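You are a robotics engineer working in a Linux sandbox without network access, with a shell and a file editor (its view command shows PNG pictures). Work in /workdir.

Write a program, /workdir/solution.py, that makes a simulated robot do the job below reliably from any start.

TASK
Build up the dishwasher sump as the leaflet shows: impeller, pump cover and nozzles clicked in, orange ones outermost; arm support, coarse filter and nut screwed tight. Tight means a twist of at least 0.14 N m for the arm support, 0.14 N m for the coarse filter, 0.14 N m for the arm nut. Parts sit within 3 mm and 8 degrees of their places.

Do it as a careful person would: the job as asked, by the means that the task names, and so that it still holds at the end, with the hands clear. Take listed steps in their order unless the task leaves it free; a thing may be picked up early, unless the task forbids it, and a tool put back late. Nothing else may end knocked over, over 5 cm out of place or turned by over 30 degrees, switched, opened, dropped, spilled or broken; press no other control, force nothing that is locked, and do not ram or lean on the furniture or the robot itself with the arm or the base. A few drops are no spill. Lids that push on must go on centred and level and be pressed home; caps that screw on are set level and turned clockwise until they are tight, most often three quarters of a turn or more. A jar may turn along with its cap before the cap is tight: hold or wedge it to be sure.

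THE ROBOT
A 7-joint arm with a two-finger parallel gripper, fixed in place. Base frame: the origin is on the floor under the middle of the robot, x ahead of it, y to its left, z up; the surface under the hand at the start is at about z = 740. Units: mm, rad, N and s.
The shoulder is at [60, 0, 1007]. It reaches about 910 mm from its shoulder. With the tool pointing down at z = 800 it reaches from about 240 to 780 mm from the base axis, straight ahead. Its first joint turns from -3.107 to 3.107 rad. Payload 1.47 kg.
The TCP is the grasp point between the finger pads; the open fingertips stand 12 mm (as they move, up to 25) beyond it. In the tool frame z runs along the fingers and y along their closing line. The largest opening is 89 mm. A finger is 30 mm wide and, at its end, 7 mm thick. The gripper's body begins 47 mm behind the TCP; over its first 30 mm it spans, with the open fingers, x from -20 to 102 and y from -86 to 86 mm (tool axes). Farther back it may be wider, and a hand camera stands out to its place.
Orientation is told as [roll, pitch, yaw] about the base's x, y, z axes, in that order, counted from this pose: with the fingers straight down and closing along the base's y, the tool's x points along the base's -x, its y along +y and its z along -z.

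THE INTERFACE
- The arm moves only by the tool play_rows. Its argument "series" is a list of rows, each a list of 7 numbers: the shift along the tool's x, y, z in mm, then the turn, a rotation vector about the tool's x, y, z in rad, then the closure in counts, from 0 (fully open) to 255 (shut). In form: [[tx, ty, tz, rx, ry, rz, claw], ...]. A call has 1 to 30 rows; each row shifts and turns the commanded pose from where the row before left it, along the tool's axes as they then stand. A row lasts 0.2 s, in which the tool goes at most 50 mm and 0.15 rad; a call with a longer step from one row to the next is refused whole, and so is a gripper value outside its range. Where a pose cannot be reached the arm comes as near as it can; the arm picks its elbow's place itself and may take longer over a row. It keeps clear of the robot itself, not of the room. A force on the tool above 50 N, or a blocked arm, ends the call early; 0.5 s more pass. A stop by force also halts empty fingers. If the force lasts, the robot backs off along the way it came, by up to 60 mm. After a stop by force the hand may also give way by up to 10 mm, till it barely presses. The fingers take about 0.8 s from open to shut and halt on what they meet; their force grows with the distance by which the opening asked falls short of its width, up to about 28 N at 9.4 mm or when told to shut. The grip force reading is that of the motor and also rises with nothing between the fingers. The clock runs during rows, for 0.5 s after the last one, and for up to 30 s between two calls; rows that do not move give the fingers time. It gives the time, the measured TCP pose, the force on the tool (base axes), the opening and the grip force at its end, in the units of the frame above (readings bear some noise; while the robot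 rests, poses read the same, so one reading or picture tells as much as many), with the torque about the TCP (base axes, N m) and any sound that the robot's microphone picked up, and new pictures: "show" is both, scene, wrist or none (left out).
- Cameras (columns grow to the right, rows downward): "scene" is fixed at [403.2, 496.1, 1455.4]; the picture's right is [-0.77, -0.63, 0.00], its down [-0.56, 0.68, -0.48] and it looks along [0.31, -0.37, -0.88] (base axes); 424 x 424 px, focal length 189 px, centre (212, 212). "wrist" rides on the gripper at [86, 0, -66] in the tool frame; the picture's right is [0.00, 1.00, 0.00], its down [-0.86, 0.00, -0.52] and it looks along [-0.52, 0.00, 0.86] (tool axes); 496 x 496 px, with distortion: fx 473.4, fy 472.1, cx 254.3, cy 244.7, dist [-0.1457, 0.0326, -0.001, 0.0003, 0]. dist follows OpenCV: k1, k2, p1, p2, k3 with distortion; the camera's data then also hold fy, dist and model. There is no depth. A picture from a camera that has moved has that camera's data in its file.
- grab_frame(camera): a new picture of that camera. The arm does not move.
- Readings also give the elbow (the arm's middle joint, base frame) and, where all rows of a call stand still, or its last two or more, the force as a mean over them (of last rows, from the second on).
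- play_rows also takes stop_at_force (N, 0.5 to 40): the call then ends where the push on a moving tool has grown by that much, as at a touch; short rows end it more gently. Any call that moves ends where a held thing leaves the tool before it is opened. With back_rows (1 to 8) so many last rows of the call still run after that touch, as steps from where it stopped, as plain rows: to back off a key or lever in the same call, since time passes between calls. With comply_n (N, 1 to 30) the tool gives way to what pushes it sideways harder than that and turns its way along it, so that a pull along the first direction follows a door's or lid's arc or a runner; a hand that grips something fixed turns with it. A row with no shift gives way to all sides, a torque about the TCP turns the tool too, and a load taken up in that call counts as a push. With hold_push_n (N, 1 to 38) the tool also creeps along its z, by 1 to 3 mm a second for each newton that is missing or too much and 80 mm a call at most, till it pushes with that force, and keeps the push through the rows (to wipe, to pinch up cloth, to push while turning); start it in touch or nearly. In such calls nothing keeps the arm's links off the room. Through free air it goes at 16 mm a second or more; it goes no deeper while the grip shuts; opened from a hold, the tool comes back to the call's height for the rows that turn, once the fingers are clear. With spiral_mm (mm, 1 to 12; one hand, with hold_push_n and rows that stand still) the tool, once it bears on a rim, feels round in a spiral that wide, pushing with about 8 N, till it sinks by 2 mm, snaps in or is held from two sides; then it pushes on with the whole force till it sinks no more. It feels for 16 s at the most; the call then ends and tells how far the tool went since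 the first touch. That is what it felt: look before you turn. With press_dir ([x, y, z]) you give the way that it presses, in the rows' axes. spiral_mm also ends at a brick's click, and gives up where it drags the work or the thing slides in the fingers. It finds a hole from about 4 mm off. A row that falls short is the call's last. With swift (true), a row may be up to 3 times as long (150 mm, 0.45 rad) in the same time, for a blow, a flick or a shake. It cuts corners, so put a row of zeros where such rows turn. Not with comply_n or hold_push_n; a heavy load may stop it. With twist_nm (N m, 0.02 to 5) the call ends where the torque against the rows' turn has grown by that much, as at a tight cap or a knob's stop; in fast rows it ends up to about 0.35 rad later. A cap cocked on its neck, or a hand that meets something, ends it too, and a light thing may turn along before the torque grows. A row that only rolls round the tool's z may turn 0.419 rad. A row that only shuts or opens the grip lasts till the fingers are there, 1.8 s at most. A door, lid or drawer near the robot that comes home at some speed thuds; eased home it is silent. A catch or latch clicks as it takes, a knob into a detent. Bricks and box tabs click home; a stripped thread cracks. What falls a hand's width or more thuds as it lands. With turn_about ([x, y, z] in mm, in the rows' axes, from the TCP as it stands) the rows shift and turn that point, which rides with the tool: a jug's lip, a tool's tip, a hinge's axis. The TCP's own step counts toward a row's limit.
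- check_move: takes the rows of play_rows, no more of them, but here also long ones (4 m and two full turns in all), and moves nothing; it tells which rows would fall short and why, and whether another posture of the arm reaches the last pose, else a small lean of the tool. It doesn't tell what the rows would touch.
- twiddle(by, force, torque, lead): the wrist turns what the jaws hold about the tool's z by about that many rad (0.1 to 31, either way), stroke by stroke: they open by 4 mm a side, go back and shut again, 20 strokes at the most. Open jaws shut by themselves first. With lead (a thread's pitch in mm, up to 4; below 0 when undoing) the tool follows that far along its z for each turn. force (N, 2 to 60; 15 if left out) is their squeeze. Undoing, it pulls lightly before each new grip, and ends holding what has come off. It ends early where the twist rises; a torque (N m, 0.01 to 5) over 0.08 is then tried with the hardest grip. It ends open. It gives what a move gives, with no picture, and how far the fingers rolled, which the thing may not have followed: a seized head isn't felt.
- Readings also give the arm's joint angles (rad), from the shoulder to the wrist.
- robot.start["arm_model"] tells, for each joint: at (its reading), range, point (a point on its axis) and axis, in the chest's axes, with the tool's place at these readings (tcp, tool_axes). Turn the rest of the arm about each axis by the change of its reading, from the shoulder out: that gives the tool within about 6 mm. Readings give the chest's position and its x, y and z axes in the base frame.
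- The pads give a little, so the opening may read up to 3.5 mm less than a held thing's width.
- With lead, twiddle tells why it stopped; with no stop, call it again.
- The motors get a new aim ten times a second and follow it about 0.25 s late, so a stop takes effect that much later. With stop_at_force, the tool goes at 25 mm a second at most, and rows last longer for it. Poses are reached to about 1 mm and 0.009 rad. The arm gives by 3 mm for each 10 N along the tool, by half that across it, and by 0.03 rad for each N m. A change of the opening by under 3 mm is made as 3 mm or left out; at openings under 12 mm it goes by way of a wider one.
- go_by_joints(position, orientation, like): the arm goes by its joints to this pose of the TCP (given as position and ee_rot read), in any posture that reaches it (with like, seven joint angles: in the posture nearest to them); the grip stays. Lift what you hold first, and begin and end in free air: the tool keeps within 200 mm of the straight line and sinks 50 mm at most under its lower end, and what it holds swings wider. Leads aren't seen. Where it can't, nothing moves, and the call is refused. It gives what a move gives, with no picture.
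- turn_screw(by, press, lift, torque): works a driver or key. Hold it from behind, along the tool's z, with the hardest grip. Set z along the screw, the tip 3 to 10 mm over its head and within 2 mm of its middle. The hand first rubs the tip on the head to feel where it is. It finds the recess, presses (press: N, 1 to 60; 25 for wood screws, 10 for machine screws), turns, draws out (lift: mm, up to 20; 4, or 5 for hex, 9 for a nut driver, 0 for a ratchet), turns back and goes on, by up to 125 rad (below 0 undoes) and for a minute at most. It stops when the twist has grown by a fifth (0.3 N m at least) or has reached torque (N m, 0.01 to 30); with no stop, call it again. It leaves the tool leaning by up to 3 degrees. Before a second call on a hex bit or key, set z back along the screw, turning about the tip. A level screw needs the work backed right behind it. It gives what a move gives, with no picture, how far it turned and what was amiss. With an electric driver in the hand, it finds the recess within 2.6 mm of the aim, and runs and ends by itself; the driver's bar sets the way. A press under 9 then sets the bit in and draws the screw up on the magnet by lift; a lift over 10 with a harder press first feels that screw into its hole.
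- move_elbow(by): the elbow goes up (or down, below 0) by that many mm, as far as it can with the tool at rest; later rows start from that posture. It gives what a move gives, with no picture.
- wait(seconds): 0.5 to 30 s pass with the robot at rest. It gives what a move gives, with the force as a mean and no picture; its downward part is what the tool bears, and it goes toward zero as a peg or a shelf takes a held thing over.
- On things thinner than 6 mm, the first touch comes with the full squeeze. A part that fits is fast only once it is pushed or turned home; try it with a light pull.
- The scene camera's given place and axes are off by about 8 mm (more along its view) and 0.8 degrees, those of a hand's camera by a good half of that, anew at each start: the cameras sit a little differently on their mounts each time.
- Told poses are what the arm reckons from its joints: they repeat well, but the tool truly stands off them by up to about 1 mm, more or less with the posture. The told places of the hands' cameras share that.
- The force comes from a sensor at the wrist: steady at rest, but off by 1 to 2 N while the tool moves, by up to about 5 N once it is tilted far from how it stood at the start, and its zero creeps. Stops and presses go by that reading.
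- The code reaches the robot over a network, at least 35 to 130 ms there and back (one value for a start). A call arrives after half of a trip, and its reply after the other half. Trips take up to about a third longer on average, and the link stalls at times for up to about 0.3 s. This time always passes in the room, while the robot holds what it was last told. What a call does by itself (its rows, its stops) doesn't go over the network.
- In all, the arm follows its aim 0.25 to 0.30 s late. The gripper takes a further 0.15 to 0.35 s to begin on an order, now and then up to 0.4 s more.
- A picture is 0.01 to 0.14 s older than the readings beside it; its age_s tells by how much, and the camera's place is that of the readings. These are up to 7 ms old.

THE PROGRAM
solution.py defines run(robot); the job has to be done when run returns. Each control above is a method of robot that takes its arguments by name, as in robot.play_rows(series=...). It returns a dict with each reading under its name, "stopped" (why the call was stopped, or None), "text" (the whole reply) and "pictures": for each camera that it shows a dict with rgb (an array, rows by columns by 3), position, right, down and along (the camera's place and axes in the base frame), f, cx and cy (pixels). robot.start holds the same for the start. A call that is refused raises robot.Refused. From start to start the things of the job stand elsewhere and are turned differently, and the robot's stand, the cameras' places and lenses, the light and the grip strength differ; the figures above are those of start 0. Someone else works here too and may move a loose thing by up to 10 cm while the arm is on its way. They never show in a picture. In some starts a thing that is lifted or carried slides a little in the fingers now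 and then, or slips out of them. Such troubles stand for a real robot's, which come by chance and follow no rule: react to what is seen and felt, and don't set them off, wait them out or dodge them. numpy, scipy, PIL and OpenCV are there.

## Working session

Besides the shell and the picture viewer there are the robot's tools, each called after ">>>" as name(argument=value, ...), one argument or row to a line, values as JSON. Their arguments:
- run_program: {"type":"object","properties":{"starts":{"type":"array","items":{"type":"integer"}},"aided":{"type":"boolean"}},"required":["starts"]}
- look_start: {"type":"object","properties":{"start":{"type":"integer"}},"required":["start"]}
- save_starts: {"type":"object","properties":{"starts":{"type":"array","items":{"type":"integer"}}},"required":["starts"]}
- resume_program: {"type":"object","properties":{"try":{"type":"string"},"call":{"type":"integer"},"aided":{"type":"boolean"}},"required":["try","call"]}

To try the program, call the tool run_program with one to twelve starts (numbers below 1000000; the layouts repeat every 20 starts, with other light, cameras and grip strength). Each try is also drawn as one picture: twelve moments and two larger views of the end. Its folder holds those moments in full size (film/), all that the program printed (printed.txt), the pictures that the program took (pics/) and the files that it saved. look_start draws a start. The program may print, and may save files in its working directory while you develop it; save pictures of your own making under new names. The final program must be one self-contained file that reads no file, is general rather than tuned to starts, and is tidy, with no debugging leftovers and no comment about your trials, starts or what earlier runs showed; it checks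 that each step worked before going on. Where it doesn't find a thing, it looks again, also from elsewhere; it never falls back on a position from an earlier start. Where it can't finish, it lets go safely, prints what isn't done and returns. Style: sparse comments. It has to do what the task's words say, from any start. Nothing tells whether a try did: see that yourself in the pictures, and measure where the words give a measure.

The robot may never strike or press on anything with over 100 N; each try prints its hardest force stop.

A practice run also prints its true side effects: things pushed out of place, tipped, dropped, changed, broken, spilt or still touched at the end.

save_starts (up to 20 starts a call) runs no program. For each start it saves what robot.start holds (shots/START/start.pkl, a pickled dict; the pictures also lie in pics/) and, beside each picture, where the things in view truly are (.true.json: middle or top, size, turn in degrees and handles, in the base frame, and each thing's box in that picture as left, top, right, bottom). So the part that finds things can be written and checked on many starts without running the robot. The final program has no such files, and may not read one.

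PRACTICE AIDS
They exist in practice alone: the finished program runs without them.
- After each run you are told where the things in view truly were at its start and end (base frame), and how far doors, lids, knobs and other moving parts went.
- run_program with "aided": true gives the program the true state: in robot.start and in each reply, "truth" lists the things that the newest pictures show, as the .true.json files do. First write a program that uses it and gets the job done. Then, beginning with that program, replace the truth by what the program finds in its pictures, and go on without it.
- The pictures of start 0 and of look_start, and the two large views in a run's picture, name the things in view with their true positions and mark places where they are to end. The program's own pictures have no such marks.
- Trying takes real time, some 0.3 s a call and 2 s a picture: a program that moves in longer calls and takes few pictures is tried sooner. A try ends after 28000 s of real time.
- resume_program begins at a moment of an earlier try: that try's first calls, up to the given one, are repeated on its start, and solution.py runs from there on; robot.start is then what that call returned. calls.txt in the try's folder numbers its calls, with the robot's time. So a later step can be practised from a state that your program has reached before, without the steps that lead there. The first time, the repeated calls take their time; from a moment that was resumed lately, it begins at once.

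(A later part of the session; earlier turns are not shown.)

```bash
cd /workdir; cat dev/src/d_vision.py dev/src/e_find.py
```

```text
def slide(direction, spread):
    return np.r_[direction * spread, 0, 0, 0]


def spin(axis, spread):
    return np.r_[0, 0, 0, axis * spread]


def through_box(start, rays, low, high):
    """Where rays enter and leave a box."""
    rays = np.where(np.abs(rays) < 1e-9, 1e-9, rays)
    a, b = (low - start) / rays, (high - start) / rays
    return np.minimum(a, b).max(-1), np.maximum(a, b).min(-1)


class View:
    """A wrist picture, with the hand as it stood."""

    def __init__(self, picture, tool, width, eye):
        self.rgb, self.tool, self.width, self.eye = picture['rgb'], tool, width, eye
        self.picture = picture  #dev
        axes = np.array([picture['right'], picture['down'], picture['along']]).T
        self.told = Pose(picture['position'], Rotation.from_matrix(axes).as_matrix())
        self.focal = np.array([picture['f'], picture.get('fy', picture['f'])])
        self.centre = np.array([picture['cx'], picture['cy']])
        self.dist = np.array(picture.get('dist', np.zeros(5)), float)
        self.size = np.array(self.rgb.shape[1::-1])
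        root = np.sqrt(cv2.GaussianBlur(self.rgb.astype(np.float32), (0, 0), 0.6) + 4)
        light = root.mean(2)
        self.tones = np.dstack([light, root[..., 0] - root[..., 2], 1.5 * (root[..., 1] - light)])
        self.fields = {}

    @property
    def camera(self):
        return self.told @ self.eye.mount

    def project(self, points, camera=None):
        local = (camera or self.camera).into(points)
        depth = np.maximum(local[..., 2], 1.0)
        x, y = local[..., 0] / depth, local[..., 1] / depth
        k1, k2, p1, p2, k3 = self.dist
        r2 = np.minimum(x * x + y * y, 1.0)
        gain = 1 + r2 * (k1 + r2 * (k2 + r2 * k3)) + 2 * p1 * y + 2 * p2 * x
        return np.stack([x * gain + p2 * r2, y * gain + p1 * r2], -1) * self.focal + self.centre

    def rays(self, pixels):
        ideal = cv2.undistortPoints(((pixels - self.centre) / self.focal).reshape(-1, 1, 2), np.eye(3), self.dist)
        return np.c_[ideal[:, 0], np.ones(len(ideal))] @ self.camera.R.T

    def ground(self, pixels, level):
        rays, eye = self.rays(pixels), self.camera.p
        return eye + rays * ((level - eye[2]) / np.minimum(rays[:, 2:], -0.05))

    def shows(self, points, margin=4):
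        """Which points are in the picture and not behind a finger."""
        pixels = self.project(points)
        shown = np.all((pixels > margin) & (pixels < self.size - 1 - margin), axis=1)
        start, end = self.tool.into(points), self.tool.into(self.camera.p)
        mirror = np.where(start[:, 1:2] < 0, [1, -1, 1], 1)
        for low, high in hand_boxes(self.width)[:4]:
            enter, leave = through_box(start * mirror, (end - start) * mirror, low - 0.7, high + 0.7)
            shown &= (enter > leave) | (leave < 0)
        return shown

    def field(self, blur):
        """Edge directions as doubled angles, and edge strength, blurred."""
        if blur not in self.fields:
            dx, dy = (cv2.Sobel(self.tones, cv2.CV_32F, i, 1 - i, scale=1 / 8) for i in (1, 0))
            along, across = (dx * dx - dy * dy).sum(2), 2 * (dx * dy).sum(2)
            strength = np.hypot(along, across)
            field = np.dstack([along, across, strength]) / (strength + 0.04)[..., None]
            self.fields[blur] = cv2.GaussianBlur(field, (0, 0), blur)
        return self.fields[blur]

    def agreement(self, pixels, normals, blur):
        """How much edge runs across the normals at these pixels, and how much there is in all."""
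        field = cv2.remap(self.field(blur), pixels.astype(np.float32), None, cv2.INTER_LINEAR)
        nx, ny = normals.T
        return field[..., 0] * (nx * nx - ny * ny) + field[..., 1] * 2 * nx * ny, field[..., 2]

    def nearest_edges(self, pixels, normals, spread):
        """The offset along each normal to the likeliest edge, and its strength."""
        reach = np.ceil(2 * spread) + 1.5
        t = np.arange(-reach, reach + 0.01, 0.5)
        grid = pixels[:, None] + normals[:, None] * t[:, None]
        side = normals[:, None, ::-1] * [1, -1]
        profile = sum(cv2.remap(self.tones, (grid + k * side).astype(np.float32), None, cv2.INTER_LINEAR,
                                borderMode=cv2.BORDER_REPLICATE) for k in (-1, 0, 1)) / 3
        slope = norm(profile[:, 2:] - profile[:, :-2], axis=2)
        before, peak, after, t = slope[:, :-2], slope[:, 1:-1], slope[:, 2:], t[2:-2]
        offset = t + 0.25 * (before - after) / np.minimum(before - 2 * peak + after, -1e-6)
        merit = ((peak >= before) & (peak > after)) * np.sqrt(peak) * np.exp(-0.5 * (t / spread) ** 2)
        best = np.arange(len(pixels)), merit.argmax(1)
        found = merit[best] > 0
        return offset[best] * found, peak[best] * found


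class Eye:
    """Measures bodies by their edges."""
    MARCH = np.linspace(0, 1, 44) ** 1.5

    def __init__(self):
        self.mount, self.calibrated = Pose(), False
        self.bodies = []

    def unhidden(self, points, view, blockers):
        shown = view.shows(points)
        eye = view.camera.p
        for shape, pose in blockers:
            index = np.flatnonzero(shown)
            start = pose.into(points[index])
            rays = pose.into(eye) - start
            rays /= norm(rays, axis=1)[:, None]
            enter, leave = through_box(start, rays, shape.low, shape.high)
            enter = np.maximum(enter, 0.8)
            met = enter < leave
            if met.any():
                t = enter[met, None] + (leave - enter)[met, None] * self.MARCH
                shown[index[met]] = ~shape.solid(start[met, None] + rays[met, None] * t[..., None]).any(1)
        return shown

    def outline(self, body, pose, view, most=700):
        """The body's edges that the view should show, in the body's frame."""
        edges = body.shape.edges(pose.into(view.camera.p))
        edges = edges[view.shows(pose.out(edges[:, :3]))]
        edges = edges[np.random.default_rng(0).permutation(len(edges))[:2 * most]]
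        blockers = [(body.shape, pose)] + [(other.shape, other.pose) for other in self.bodies if other is not body]
        return edges[self.unhidden(pose.out(edges[:, :3]), view, blockers)][:most]

    @staticmethod
    def image(edges, pose, view):
        points = pose.out(edges[:, :3])
        pixels = view.project(points)
        way = view.project(points + 0.3 * edges[:, 3:] @ pose.R.T) - pixels
        return points, pixels, way[:, ::-1] * [1, -1] / (norm(way, axis=1)[:, None] + 1e-9)

    @staticmethod
    def moved(body, pose, move):
        return pose.turned(turn(move[3:]), pose.out(body.shape.middle)) + move[:3]

    def search(self, body, pose, view, moves, keep=3):
        """The best poses on a grid that spans the moves, both ways; coarse grids are searched again more finely."""
        edges = self.outline(body, pose, view, 160)
        if len(edges) < 12:
            return [pose]
        pixels = view.project(pose.out(edges[:, :3]))
        spans = np.array([10 * norm(view.project(self.moved(body, pose, 0.1 * move).out(edges[:, :3])) - pixels,
                                    axis=1).mean() for move in moves])
        blur = next((b for b in (1, 1.5, 2, 3, 4) if np.prod(2 * spans // (1.6 * b) + 1) < 2000 * keep), 6)
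        ticks = [np.linspace(-1, 1, 2 * int(span / (1.6 * blur) + 0.5) + 1) * (span > 0.8 * blur) for span in spans]
        grid = np.array(list(itertools.product(*ticks))) @ moves
        scores = np.zeros(len(grid))
        turns, group = np.unique(grid[:, 3:], axis=0, return_inverse=True)
        for i, vector in enumerate(turns):
            members = np.flatnonzero(group.ravel() == i)
            points, _, normals = self.image(edges, self.moved(body, pose, np.r_[0, 0, 0, vector]), view)
            for chunk in np.array_split(members, len(members) // 2000 + 1):
                scores[chunk] = view.agreement(view.project(points + grid[chunk, None, :3]), normals, blur)[0].sum(1)
        scores = scores.reshape([len(t) for t in ticks])
        peaks = np.flatnonzero(scores == maximum_filter(scores, 3))
        peaks = peaks[np.argsort(-scores.ravel()[peaks])][:keep]
        poses = [self.moved(body, pose, grid[i]) for i in peaks if i == peaks[0] or scores.flat[i] > 0.7 * scores.max()]
        if blur > 1.5 and keep > 1:
            finer = moves * np.minimum(2.6 * blur / spans, 1)[:, None]
            poses = [self.search(body, near, view, finer, 1)[0] for near in poses]
        return poses

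    def refine(self, body, pose, views, moves, spread, calibrate=False):
        """Fits the pose along the moves, and the camera's mount if asked; gives the pose and the share of edges met."""
        count, unknown = len(moves), len(moves) + 6 * calibrate
        nudges = np.diag([5, 5, 5, 0.01, 0.01, 0.01])
        total, outlines, met = np.zeros(unknown), None, []
        for i, sigma in enumerate(np.r_[np.geomspace(spread, 1, 3 + int(spread)), 1, 0.8]):
            if outlines is None or i % 3 == 2:
                outlines = [self.outline(body, pose, view) for view in views]
            H, g, met = 4 * np.eye(unknown), -4 * total, []
            for view, edges in zip(views, outlines):
                if len(edges) < 12:
                    continue
                points, pixels, normals = self.image(edges, pose, view)
                offset, strength = view.nearest_edges(pixels, normals, sigma)
                shifted = [view.project(self.moved(body, pose, 0.01 * move).out(edges[:, :3])) for move in moves]
                shifted += [view.project(points, view.camera @ Pose(0.01 * n[:3], turn(0.01 * n[3:])))
                            for n in nudges[:6 * calibrate]]
                J = 100 * ((np.array(shifted) - pixels) * normals).sum(2)
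                weight = np.minimum(strength / 0.3, 1) ** 2 / (1 + (2 * offset / sigma) ** 2)
                H += J * weight @ J.T
                g += J @ (weight * offset)
                along, everything = view.agreement(pixels[None], normals, 2)
                met.append(ramp(strength, 0.09, 0.24) * np.exp(-0.5 * (offset / 0.8) ** 2)
                           * ramp(along[0] / (everything[0] + 0.01), 0.0, 0.4))
            step = np.linalg.solve(H, g)
            total += step
            pose = self.moved(body, pose, step[:count] @ moves)
            if calibrate:
                nudge = step[count:] @ nudges
                self.mount = self.mount @ Pose(nudge[:3], turn(nudge[3:]))
        return pose, np.concatenate(met).mean() if met else 0.0

    def fit(self, body, views, moves, pose=None, fine=()):
        """The pose within the moves that suits the views best, and the share of edges met there."""
        starts = self.search(body, pose or body.pose, views[0], np.array(moves))
        fits = [self.refine(body, start, views, np.array([*moves, *fine]), 2.5) for start in starts]
        return max(fits, key=lambda fit: fit[1])
def chroma(view):
    """Warmth, greenness and lightness of each pixel, as logarithms."""
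    red, green, blue = np.log(cv2.GaussianBlur(view.rgb.astype(np.float32), (0, 0), 1.0) + 6).transpose(2, 0, 1)
    return np.dstack([red - blue, green - (red + blue) / 2, (red + green + blue) / 3])


def table_tint(views):
    """The wood's colour: that of the warmer pixels."""
    tints = np.vstack([chroma(view)[::4, ::4].reshape(-1, 3) for view in views])
    split = tints[:, 0].mean()
    for _ in range(8):
        warm = tints[:, 0] > split
        split = (np.median(tints[warm, 0]) + np.median(tints[~warm, 0])) / 2
    return np.median(tints[warm], axis=0)


def colours(view, wood):
    """How far each pixel is of each colour, from 0 to 1."""
    warm, green, light = (chroma(view) - wood).astype(np.float32).transpose(2, 0, 1)
    layers = {'blue': ramp(-warm, 0.56, 0.72), 'green': ramp(green, 0.1, 0.18),
              'red': ramp(-green, 0.16, 0.25) * ramp(warm, 0.1, 0.3)}
    layers['orange'] = ramp(warm, 0.26, 0.42) * (1 - layers['red'])
    plain = 1 - np.max(list(layers.values()), axis=0)
    grey = ramp(-warm, 0.14, 0.28) * plain
    bare = plain - grey
    grey *= cv2.erode(plain, np.ones((5, 5)))
    light -= cv2.blur(light * bare, (71, 71)) / (cv2.blur(bare, (71, 71)) + 0.01)
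    white = grey * ramp(light, 0.0, 0.25)
    layers.update(grey=grey, white=white, dark=np.maximum(grey - white, bare * ramp(light, -0.5, -0.9)),
                  wood=bare, tan=bare * ramp(warm, -0.1, 0.25))
    return layers


def loose_moves(shape, pose, reach, angle):
    """The ways in which a resting thing may be off."""
    turns = shape.period or pose.axis[2] < 0.99
    return [slide(X, reach), slide(Y, reach)] + [spin(Z, angle)] * bool(turns)


class Chart:
    """The table from above, put together from views; it finds things by their colour and outline."""
    CELL = 2.0

    def __init__(self, views, wood, level, table=None):
        self.views, self.level = views, level
        self.painted = [colours(view, wood) for view in views]
        frames = [view.ground(np.array([[0, 0], [0, 1], [1, 0], [1, 1.0]]) * view.size, level)[:, :2] for view in views]
        frames = [np.clip(frame, view.camera.p[:2] - 450, view.camera.p[:2] + 450) for frame, view in zip(frames, views)]
        self.corner = np.min(frames, axis=(0, 1))
        size = self.cell(np.max(frames, axis=(0, 1))) + 1
        self.layers = {name: np.zeros(size, np.float32) for name in self.painted[0]}
        weights = np.full(size, 1e-30, np.float32)
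        for view, frame, painted in zip(views, frames, self.painted):
            patch = tuple(map(slice, self.cell(frame.min(0)), self.cell(frame.max(0))))
            spots = np.mgrid[patch].transpose(1, 2, 0) * self.CELL + self.corner
            points = np.dstack([spots, np.full(spots.shape[:2], level + 10)])
            weight = view.shows(points.reshape(-1, 3)).reshape(spots.shape[:2])
            weight = weight * np.exp(-norm(spots - view.camera.p[:2], axis=2) / 25)
            pixels = view.project(points).astype(np.float32)
            weights[patch] += weight
            for name, layer in painted.items():
                self.layers[name][patch] += weight * cv2.remap(layer, pixels, None, cv2.INTER_LINEAR)
        self.seen = weights > 1e-25
        nearest = tuple(distance_transform_edt(~self.seen, return_distances=False, return_indices=True))
        self.layers = {name: (layer / weights)[nearest] for name, layer in self.layers.items()}
        self.layers['wood'] *= self.seen
        self.table = self.table_corners() if table is None else table

    def table_corners(self):
        bare = cv2.morphologyEx(np.uint8(self.layers['wood'] > 0.8), cv2.MORPH_OPEN, np.ones((7, 7)))
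        _, labels, stats, _ = cv2.connectedComponentsWithStats(bare)
        cells = np.argwhere(labels == 1 + stats[1:, cv2.CC_STAT_AREA].argmax())
        return cv2.boxPoints(cv2.minAreaRect(np.float32(cells))) * self.CELL + self.corner

    def inset(self, point):
        """How far the point is inside the table's edge."""
        return cv2.pointPolygonTest(np.float32(self.table), (float(point[0]), float(point[1])), True)

    def fill(self, mask, points, value):
        return cv2.fillConvexPoly(mask, cv2.convexHull(self.cell(points)[:, ::-1].astype(np.int32)), value)

    def cell(self, points):
        return np.round((points[..., :2] - self.corner) / self.CELL).astype(int)

    def stencil(self, shape, pose):
        """Weights that set the shape's lower part, as seen from above, against its surroundings."""
        half = int(1.3 * shape.radius / self.CELL) + 8
        points = pose.out(shape.skin)
        height = np.minimum(points[:, 2:] - self.level, 110)
        cells = np.round(points[:, :2] * (1 + (height - 10) / 450) / self.CELL).astype(int) + half
        whole, inner = np.zeros((2, 2 * half + 1, 2 * half + 1), np.uint8)
        whole[tuple(cells.T)] = inner[tuple(cells[height[:, 0] < 110].T)] = 1
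        whole, inner = (cv2.morphologyEx(mask, cv2.MORPH_CLOSE, np.ones((3, 3))) for mask in (whole, inner))
        outer = cv2.dilate(inner, cv2.getStructuringElement(cv2.MORPH_ELLIPSE, (11, 11))) > whole
        return np.float32(inner / inner.sum() - outer / outer.sum())

    def seeds(self, shape, taken, count):
        """Resting poses at which the shape's colour stands out in its form."""
        free = np.ones(self.layers['wood'].shape, np.uint8)
        for body in taken:
            self.fill(free, body.skin(), 0)
        layer, found = self.layers[shape.colour] * free, []
        free &= self.fill(np.zeros_like(free), self.table, 1) & self.seen
        for tilt in shape.tilts:
            span = 2 * np.pi if tilt % np.pi else shape.period * (shape.radius > 70)
            yaws = np.arange(0, span or 0.1, np.pi / np.clip(shape.radius // 8, 4, 18))
            scores = [cv2.filter2D(layer, -1, self.stencil(shape, shape.resting(np.zeros(2), yaw, tilt, self.level)),
                                   borderType=cv2.BORDER_REPLICATE) * free for yaw in yaws]
            best = np.max(scores, axis=0)
            peaks = np.argwhere((best == maximum_filter(best, int(min(shape.radius, 80) / self.CELL))) & (best > 0.12))
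            for i, j in sorted(peaks, key=lambda peak: -best[tuple(peak)])[:count]:
                spot = self.corner + self.CELL * np.array([i, j])
                yaw = yaws[np.argmax([score[i, j] for score in scores])]
                ways = (yaw, yaw + np.pi) if span > 4 else (yaw,)
                found += [(best[i, j], shape.resting(spot, way, tilt, self.level)) for way in ways]
        return [pose for score, pose in found if score > 0.45 * max(seed[0] for seed in found)]

    def nearest_views(self, body):
        points = body.skin()[::7]
        merit = [view.shows(points).mean() - norm(view.camera.p - body.middle) / 1000 for view in self.views]
        order = np.argsort(merit)[::-1][:2]
        return [i for i in order if i == order[0] or self.views[i].shows(points).mean() > 0.3]

    def weigh(self, eye, body):
        """Fits the body to the views; tells how well its edges and its colour agree with them."""
        shape, chosen = body.shape, self.nearest_views(body)[:2 if eye.calibrated else 1]
        views = [self.views[i] for i in chosen]
        reach = min(5 + 0.2 * np.ptp(body.skin()[:, 2]) + 0.06 * shape.radius, 36)
        moves = loose_moves(shape, body.pose, reach, 25 / shape.radius)
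        body.pose, share = eye.fit(body, views, moves, fine=[] if eye.calibrated else [slide(Z, 15)])
        if shape.period and shape.radius < 70:
            body.pose, share = eye.fit(body, views, [spin(body.pose.axis, shape.period / 2)], fine=moves[:2])
        points = body.skin()[::3]
        shown = np.any([view.shows(points) for view in views], axis=0).mean()
        placed = np.mean([self.inset(point) > 0 for point in points[::len(points) // 40]])
        points = points[eye.unhidden(points, views[0], [(shape, body.pose)] + [(b.shape, b.pose) for b in eye.bodies])]
        if len(points) < 0.02 * len(shape.skin):
            return 0.0
        column, row = np.round(views[0].project(points)).astype(int).T
        colour = self.painted[chosen[0]][shape.colour][row, column].mean()
        return share * placed * np.sqrt(ramp(colour, 0.15, 1) * ramp(shown, 0, 0.7))

    def find(self, eye, names):
        """Adds those of the named things that the chart shows to the eye's bodies."""
        names, found = list(names), []
        for large in ('sump', 'filter screen', 'spray arm', 'leaflet', 'coarse filter', 'arm support', 'fine filter', None):
            guesses = []
            for name in sorted(set(names) & {large} if large else set(names)):
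                for pose in self.seeds(SHAPES[name], eye.bodies, names.count(name) + 3):
                    body = Body(name, pose)
                    guesses.append((self.weigh(eye, body), body))
            for merit, body in sorted(guesses, key=lambda guess: -guess[0]):
                clear = all(gap(body.skin()[::5] * [1, 1, 0], other.skin() * [1, 1, 0]) > 3 for other in eye.bodies
                            if other.name == body.name or norm(other.middle - body.middle) < 25)
                seen(body, merit, clear and body.name in names)  #dev
                if body.name in names and merit > 0.3 and clear:
                    names.remove(body.name)
                    found.append(body)
                    eye.bodies.append(body)
            names = [name for name in names if name != large]
        return found
```

```bash
cd /workdir; cat dev/src/f_plan.py dev/hooks.py dev/build.py
```

```text
MARGINS = np.array([0, 0.5, 1, 1, 2, 4, 5])
ROOMY = 25.0
SLIGHT_LEANS = tuple(np.radians(np.outer([10, 20, 30], [1, -1]).ravel()))
STEEP_LEANS = tuple(np.radians(np.outer([40, 50, 60, 70, 80, 90, 105, 120, 135, 150], [1, -1]).ravel()))


def hand_gap(points, width, most=ROOMY):
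    """How far points, in tool axes, keep from the hand."""
    x, y, z = points[:, 0], np.abs(points[:, 1]), points[:, 2]
    for (low, high), margin in zip(hand_boxes(width), MARGINS):
        a, b = low - margin - most, high + margin + most
        near = (x > a[0]) & (x < b[0]) & (y > a[1]) & (y < b[1]) & (z > a[2]) & (z < b[2])
        if near.any():
            close = np.c_[x[near], y[near], z[near]]
            most = min(most, norm(close - np.clip(close, low, high), axis=1).min() - margin)
    return most


def hand_height(tool, width):
    """The height of the hand's lowest corner."""
    up = tool.R[2] * [1, -np.sign(tool.R[2, 1]), 1]
    return tool.p[2] + ((hand_boxes(width) * up).min(1).sum(1) - 2 * MARGINS).min()


class Space:
    """The room that some things and the table leave for the robot and its load."""

    def __init__(self, bodies, chain, level):
        self.points = np.vstack([body.skin() for body in bodies] + [chain.base])
        self.columns, self.tree = self.points.T.copy(), cKDTree(self.points)
        self.chain, self.level = chain, level

    def round_hand(self, tool, width):
        return hand_gap((tool.R.T @ self.columns).T - tool.p @ tool.R, width)

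    def round_points(self, points, radii=0.0):
        distances = self.tree.query(points, distance_upper_bound=np.max(radii) + ROOMY)[0]
        return min(ROOMY, (distances - radii).min())

    def round_links(self, q):
        tool, _, joints = self.chain.forward(q)
        centres = np.vstack([[tool.back(d).p for d in (190, 230, 270)], np.linspace(joints[5], joints[3], 6)])
        radii = np.r_[np.full(3, 55), np.full(6, 80)]
        return min(self.round_points(centres, radii), (centres[:, 2] - radii).min() - self.level)

    def round_tool(self, tool, width, load):
        room = min(self.round_hand(tool, width), hand_height(tool, width) - self.level)
        if load is None:
            return room
        points = tool.out(load)
        return min(room, self.round_points(points), points[:, 2].min() - self.level)

    def passable(self, poses, width, load):
        """Whether the hand and its load can go through the poses; near the ends they need less room."""
        ends = [(end, self.round_tool(end, width, load)) for end in (poses[0], poses[-1])]
        for pose in poses[1:-1]:
            need = min(room - 1.5 + 0.2 * norm((pose.p - end.p)[:2]) + 15 * norm(rotvec(pose.R @ end.R.T))
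                       for end, room in ends)
            if self.round_tool(pose, width, load) < min(need, 20):
                return False
        return True

    def reachable(self, poses, q):
        """Whether the arm can follow the poses from this posture."""
        for pose in poses:
            q = self.chain.solve(pose, q)
            if q is None or self.round_links(q) < -5:
                return False
        return True


class Hold(NamedTuple):
    """Where a part can be pinched: its width, between which heights and, unless it is round, across which bearing."""
    width: float
    low: float
    high: float
    across: float = None

    def opened(self, by):
        return min(self.width + by, OPEN)


HOLDS = {
    'diverter disc': [Hold(18, 5.5, 15)],
    'check valve': [Hold(12, 11, 22)],
    'impeller': [Hold(14, 9.5, 17)],
    'pump cover': [Hold(46.8, 8.5, 23)],
    'arm support': [Hold(30, 22, 62), Hold(20, 64, 100), Hold(84, 1, 17)],
    'filter screen': [Hold(10, 4.5, 17, 0), Hold(52, 4.5, 17, np.pi / 2)],
    'fine filter': [Hold(80, 77.5, 86)],
    'coarse filter': [Hold(11, 87.5, 101, np.pi / 2), Hold(48, 5, 80)],
    'bearing ring': [Hold(36, 2, 10)],
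    'spray arm': [Hold(48, 2, 16, np.pi / 2), Hold(38, 16.8, 20)],
    'blue nozzle': [Hold(17, 8.5, 16)],
    'orange nozzle': [Hold(17, 8.5, 16)],
    'thrust washer': [Hold(32, 1.8, 8)],
    'arm nut': [Hold(31, 2, 12.3)],
}


class Grasp(NamedTuple):
    cost: float
    hold: Hold
    lean: float
    opening: float
    tool: Pose


@functools.cache
def pad_places(name, hold, lean):
    """Tool poses on the part, with the camera toward its x, at which the pads bear well; the best come first."""
    R, tip, shape = hand(0, lean), fingertip(hold.width), SHAPES[name]
    skin = shape.skin @ turn(Z * (0 if hold.across is None else hold.across + np.pi / 2))
    line = np.linspace(Z * hold.low, Z * hold.high, 40)
    heights = np.arange(hold.low - 12 * bool(lean), hold.high + 12, max(1, (hold.high - hold.low) / 10))
    places = []
    for height, aside in itertools.product(heights, np.arange(-12, 13, 2) if lean else [0]):
        tool = Pose([aside, 0, height], R).back(tip)
        x, _, z = tool.into(line).T
        touching = (np.abs(x) < 13) & (z < tip - 1.5 * bool(lean) + 0.1) & (z > tip - 28)
        length = touching.mean() * (hold.high - hold.low)
        if length > min(4.5, 0.45 * (hold.high - hold.low)):
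            cost = 8 / min(length, 22) + abs(x[touching].mean()) / 40 + abs(height - shape.height / 2) / 200
            places.append((cost, tool))
    return [(cost, tool) for cost, tool in sorted(places, key=lambda place: place[0])
            if all(hand_gap(tool.into(skin), hold.opened(by), 2) > 0.7 for by in (2, 14))]


class Planner:
    """Chooses grasps on a body, and places for it on the table."""

    def __init__(self, body, space, chart, shunned):
        self.body, self.space, self.chart, self.chain, self.shunned = body, space, chart, space.chain, shunned

    def access(self, tool, width):
        """The cost of coming to this pose along the tool's axis, and the posture there; None if it is barred."""
        room = self.space.round_hand(tool, width)
        q = self.chain.solve(tool) if room > 1 else None
        if q is None or self.space.round_links(q) < 0 or any(self.chain.solve(near, q) is None
                                                             for near in (tool.back(80), tool + Z * 45)):
            return None
        room = min(room, *(self.space.round_hand(tool.back(d), width) for d in (22, 45)))
        strain = (ramp(abs(q[6]), 2.2, 2.9) + ramp(q[3], 0.9, 0.45) + ramp(q[3], 2.85, 3.05) + ramp(abs(q[4]), 1.5, 3)
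                  + ramp(q[5], -1.2, -1.55) + 0.04 * abs(q[6]))
        failures = sum(norm(tool.p - bad.p) < 25 and norm(rotvec(tool.R.T @ bad.R)) < 0.4 for bad in self.shunned)
        return (5 / min(room, 15) + between(tool.axis, -Z) ** 2 + strain + 2 * failures, q) if room > 1 else None

    def grasps(self, leans, pose=None, holds=None):
        """The grasps that can be reached, cheapest first."""
        pose, name, found = pose or self.body.pose, self.body.name, []
        for hold, lean in itertools.product(holds or HOLDS[name], leans):
            keyed = hold.across is not None
            for heading in hold.across + np.array([-0.5, 0.5]) * np.pi if keyed else np.radians(range(0, 360, 15)):
                frame = Pose(R=turn(Z * heading))
                if (pose.R @ frame.R @ hand(0, lean))[2, 2] > -0.35:
                    continue
                cost, tool = next(((cost, frame @ tool) for cost, tool in pad_places(name, hold, lean)
                                   if self.above_table(pose @ frame @ tool, hold)), (0, None))
                if not tool or hand_gap(tool.into(self.body.shape.skin), hold.opened(7), 2) < 0.5:
                    continue
                narrow = self.space.round_hand(pose @ tool, hold.opened(14)) < 5
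                opening = hold.opened(7 if narrow else 14)
                access = self.access(pose @ tool, opening)
                if access:
                    found.append(Grasp(cost + access[0] + 0.5 * (narrow + HOLDS[name].index(hold)), hold, lean, opening, tool))
        return sorted(found, key=lambda grasp: grasp.cost)

    def above_table(self, tool, hold):
        return all(hand_height(tool, hold.opened(by)) > self.space.level + 1.5 for by in (0, 14))

    def places(self, grasp, poses, bias=0.0):
        """(cost, pose) for those poses that the body can be brought to in this grasp; bias favours a low last joint."""
        options = []
        for pose in poses:
            access = self.above_table(pose @ grasp.tool, grasp.hold) and self.access(pose @ grasp.tool, grasp.hold.opened(8))
            if access:
                options.append((access[0] + bias * access[1][6], pose))
        return sorted(options, key=lambda option: option[0])

    def spots(self):
        """Bare places within easy reach, roomy and near ones first."""
        low, high = self.chart.table.min(0), self.chart.table.max(0)
        grid = np.mgrid[low[0]:high[0]:20, low[1]:high[1]:20].reshape(2, -1).T
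        reach = norm(grid - self.chain.base[:2], axis=1)
        room = np.minimum(cKDTree(self.space.points[:, :2]).query(grid)[0], [self.chart.inset(spot) - 15 for spot in grid])
        cost = (norm(grid - self.body.middle[:2], axis=1) / 400 + np.abs(reach - 490) / 200
                - np.minimum(room, self.body.shape.radius + 55) / 25)
        chosen = []
        for i in np.argsort(cost):
            if 290 < reach[i] < 660 and room[i] > 30 and all(norm(grid[i] - spot) > 45 for spot in chosen):
                chosen.append(grid[i])
        return chosen[:14]

    def rests(self, spot, upright):
        """Poses at the spot, upright or as the body rests now, in which it keeps clear of the rest."""
        shape = self.body.shape
        first = shape.resting(spot, level=self.space.level) if upright else self.body.pose + np.r_[spot - self.body.middle[:2], 0]
        poses = [first.turned(turn(Z * yaw), np.r_[spot, 0]) for yaw in np.radians(range(0, 360, 20))]
        return [pose for pose in poses if self.space.round_points(pose.out(shape.skin[::3])) > 15
                and min(self.chart.inset(point) for point in pose.out(shape.skin[::len(shape.skin) // 30])) > 12]

    def transfer(self, grasps, upright, leans, holds=None):
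        """A grasp, and a pose on the table to bring the body to, from which it can be taken with one of the leans."""
        rests = [self.rests(spot, upright) for spot in self.spots()]
        kinds = {(grasp.hold, grasp.lean): grasp for grasp in grasps[::-1] if not upright or abs(grasp.lean) < 1.6}
        plans = []
        for grasp in sorted(kinds.values(), key=lambda grasp: grasp.cost):
            for rank, poses in enumerate(rests):
                places = self.places(grasp, poses)[:1 if upright else None]
                found = [(grasp.cost + cost + then.cost + 0.1 * rank, grasp, pose) for cost, pose in places
                         for then in self.grasps(leans, pose, holds)[:1]]
                plans += found
                if found:
                    break
            if len(plans) > 3:
                break
        return min(plans, key=lambda plan: plan[0], default=(None,))[1:]

    def direct(self, seats, leans, holds):
        """A grasp in which the body can go straight to one of its seats."""
        plans = [(grasp.cost + cost, grasp) for grasp in self.grasps(leans, holds=holds)[:12 if self.body.shape.period else 1]
                 for cost, _ in self.places(grasp, seats)]
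        return min(plans, key=lambda plan: plan[0], default=(0, None))[1]

    def route(self, seats):
        """The next grasp, and the pose on the table where the body first has to go, if any."""
        large = self.body.shape.radius > 100
        holds = HOLDS[self.body.name][:None if large else 1]
        if self.body.pose.axis[2] > 0.98:
            grasp = self.direct(seats, (0, *SLIGHT_LEANS) if large else (0,), holds)
            if grasp:
                return grasp, None
        grasps = self.grasps((0, *SLIGHT_LEANS, *STEEP_LEANS))
        plan = self.transfer(grasps, True, (0,), holds) or self.transfer(grasps, False, STEEP_LEANS[4:10:2])
        if not plan:
            raise Trouble(f'there is no way to take the {self.body.name}')
        return plan
import pickle, os, time as _time
_LOG = None
_CALLS = [0]
_T = [0.0]
np.set_printoptions(suppress=True, precision=2, linewidth=200)
def log(*a):
    global _LOG
    if _LOG is None: _LOG = open('log.txt', 'w')
    print('[%d %.0f]' % (_CALLS[0], _T[0]), *a, file=_LOG, flush=True)
_LAST = [None]
def note_call(control, arguments):
    _LAST[0] = (control, {k: (len(v) if k == 'series' else v) for k, v in arguments.items() if k not in ('like', 'orientation', 'position', 'press_dir', 'turn_about') and v != 'none'})
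    if control == 'go_by_joints': _LAST[0] = (control, np.array(arguments['like']))
def trace(arm, reply):
    _T[0] = reply['t']
    if reply.get('pictures'): TRUTH['now'] = reply.get('truth')
    if _LAST[0] is None: return
    _CALLS[0] += 1
    known = ('stopped', 'text', 't', 'position', 'ee_rot', 'force', 'mean force', 'ft_torque', 'width', 'grasp_force', 'joint angles', 'elbow', "joints allow a turn about the tool's z of", 'pictures', 'chest position', 'chest axes', 'truth')
    extra = {k: v for k, v in reply.items() if k not in known}
    log('   .', _LAST[0][0][:5], _LAST[0][1], 'p', reply['position'], 'F', arm.force, 'T', reply['ft_torque'], 'w', reply['width'], 'STOP %s' % reply['stopped'][:60] if reply['stopped'] else '', extra or '', 'dq %s' % (arm.q - _LAST[0][1]) if _LAST[0][0] == 'go_by_joints' and np.abs(arm.q - _LAST[0][1]).max() > 0.1 else '')
def save_view(name, reply, arm):
    pickle.dump(dict(pic=reply['pictures']['wrist'], p=arm.pose.p, R=arm.pose.R, q=arm.q, width=arm.width, truth=reply.get('truth')), open(name + '.pkl', 'wb'))
def overlay(eye, body, pose, view, zoom=2, crop=True):
    im = cv2.resize((255 * (view.rgb[..., ::-1] / 255.) ** .7).astype(np.uint8), None, fx=zoom, fy=zoom, interpolation=cv2.INTER_CUBIC)
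    edges = eye.outline(body, pose, view)
    if len(edges) < 3: return im
    _, px, n = eye.image(edges, pose, view); off, st = view.nearest_edges(px, n, 1.0)
    for u, d, s in zip(px, off, st): cv2.circle(im, tuple(np.round((u + .5) * zoom - .5).astype(int)), 1, (0, 255, 0) if abs(d) < .8 and s > .17 else (0, 0, 255), -1)
    if crop:
        lo, hi = (np.maximum(px.min(0) - 15, 0) * zoom).astype(int), ((px.max(0) + 15) * zoom).astype(int)
        im = im[lo[1]:hi[1], lo[0]:hi[0]]
    return im
SEEN = []
def seen(body, merit, ok): SEEN.append((body, merit, ok))
_N = [0]
TRUTH = {}
_NAMES = {'dishwasher sump': 'sump', 'pump impeller': 'impeller'}
def true_of(body, pose):
    m = pose.out(body.shape.middle)
    c = [t for t in TRUTH.get('now') or [] if _NAMES.get(t['name'], t['name']) == body.name]
    if not c: return ''
    t = min(c, key=lambda t: norm(np.array(t['centre']) - m))
    return 'ERR %s tilt %.1f/%.1f yaw %.1f/%.1f' % (m - t['centre'], np.degrees(between(pose.axis, Z)), t['tilt'], np.degrees(pose.yaw), t['yaw'])
def report(what, job, body, pose, share, view):
    _N[0] += 1
    d = (pose.out(body.shape.middle) - body.middle)
    log(what, '#%d' % _N[0], body.name, 'share %.2f' % share, 'moved', d, 'tool', d @ view.tool.R, 'rot', np.degrees(rotvec(pose.R @ body.pose.R.T) @ view.tool.R), true_of(body, pose))
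    cv2.imwrite('o%03d_%s_%s.jpg' % (_N[0], what, body.name.replace(' ', '')), overlay(job.eye, body, pose, view, 1, False), [cv2.IMWRITE_JPEG_QUALITY, 88])
    pickle.dump(dict(pic=view.picture, p=view.tool.p, R=view.tool.R, width=view.width, state=state_of(job), body=job.eye.bodies.index(body) if body in job.eye.bodies else None, truth=TRUTH.get('now')), open('o%03d.pkl' % _N[0], 'wb'))
def probe(job, what):
    if not PROBE: return
    view = job.look(); body = job.held; x, y, z = job.arm.pose.R.T
    report(what, job, body, *job.eye.fit(body, [view], [slide(X, 2), slide(Y, 2)]), view)
PROBE = True
def state_of(job):
    B = job.eye.bodies
    return dict(bodies=[(b.name, b.local.p, b.local.R, 'arm' if b.carrier is job.arm else B.index(b.carrier) if b.carrier else None) for b in B], mount=(job.eye.mount.p, job.eye.mount.R), level=job.level, wood=job.wood, table=job.chart.table,
                done=getattr(job, 'done', 0), aim=(job.arm.aim.p, job.arm.aim.R), claw=job.arm.claw, start=job.start, calls=_CALLS[0], n=_N[0])
def checkpoint(job):
    log('=== STEP', job.done, STEPS[job.done].part if job.done < len(STEPS) else 'end', 'after call', _CALLS[0], 'cpu %.0f' % _time.process_time())
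    pickle.dump(state_of(job), open('state%02d.pkl' % job.done, 'wb'))
    if job.done >= STOP_AT: raise KeyError('stop')
STOP_AT = 99
RESUME = None
def restore(job, s):
    job.eye.bodies = B = [Body(n, Pose(p, R)) for n, p, R, _ in s['bodies']]
    for b, (_, _, _, c) in zip(B, s['bodies']): b.carrier = job.arm if c == 'arm' else None if c is None else B[c]
    job.eye.mount, job.eye.calibrated, job.level, job.wood = Pose(*s['mount']), True, s['level'], s['wood']
    job.chart = Chart.__new__(Chart); job.chart.table = s['table']
def resume(robot):
    keep = lambda st: {k: st[k] for k in ('arm_model', 'chest position', 'chest axes')}
    if RESUME is None:
        job = Job(robot); job.start = keep(robot.start); return job
    import base64
    s = pickle.loads(base64.b64decode(RESUME))
    class R2:
        start = {**robot.start, **s['start']}
        def __getattr__(self, k): return getattr(robot, k)
    job = Job(R2()); job.start = s['start']; restore(job, s)
    job.done, job.arm.aim, job.arm.claw = s['done'], Pose(*s['aim']), s['claw']; _CALLS[0] = s['calls']; _N[0] = s['n']
    return job
import sys, glob, re, base64, os
def source(final=False, extra=None, state=None, sets=()):
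    parts = [open(f).read().rstrip('\n') for f in sorted(glob.glob('/workdir/dev/src/*.py'))]
    if not final: parts.insert(1, open('/workdir/dev/hooks.py').read())
    if extra: parts.append(open(extra).read())
    if state: parts.append('RESUME = %r' % base64.b64encode(open(state, 'rb').read()))
    parts += list(sets)
    s = '\n\n\n'.join(parts) + '\n'
    if final: s = ''.join(l for l in s.splitlines(True) if not l.rstrip().endswith('#dev'))
    return s
if __name__ == '__main__':
    a = sys.argv[1:]; final = '--final' in a
    extra = next((x for x in a if x.endswith('.py')), None); state = next((x for x in a if x.endswith('.pkl')), None)
    open('/workdir/solution.py', 'w').write(source(final, extra, state, [x for x in a if '=' in x]))
    compile(open('/workdir/solution.py').read(), 'solution.py', 'exec')
    if state:
        import pickle; print('resume at call', pickle.load(open(state, 'rb'))['calls'])
```

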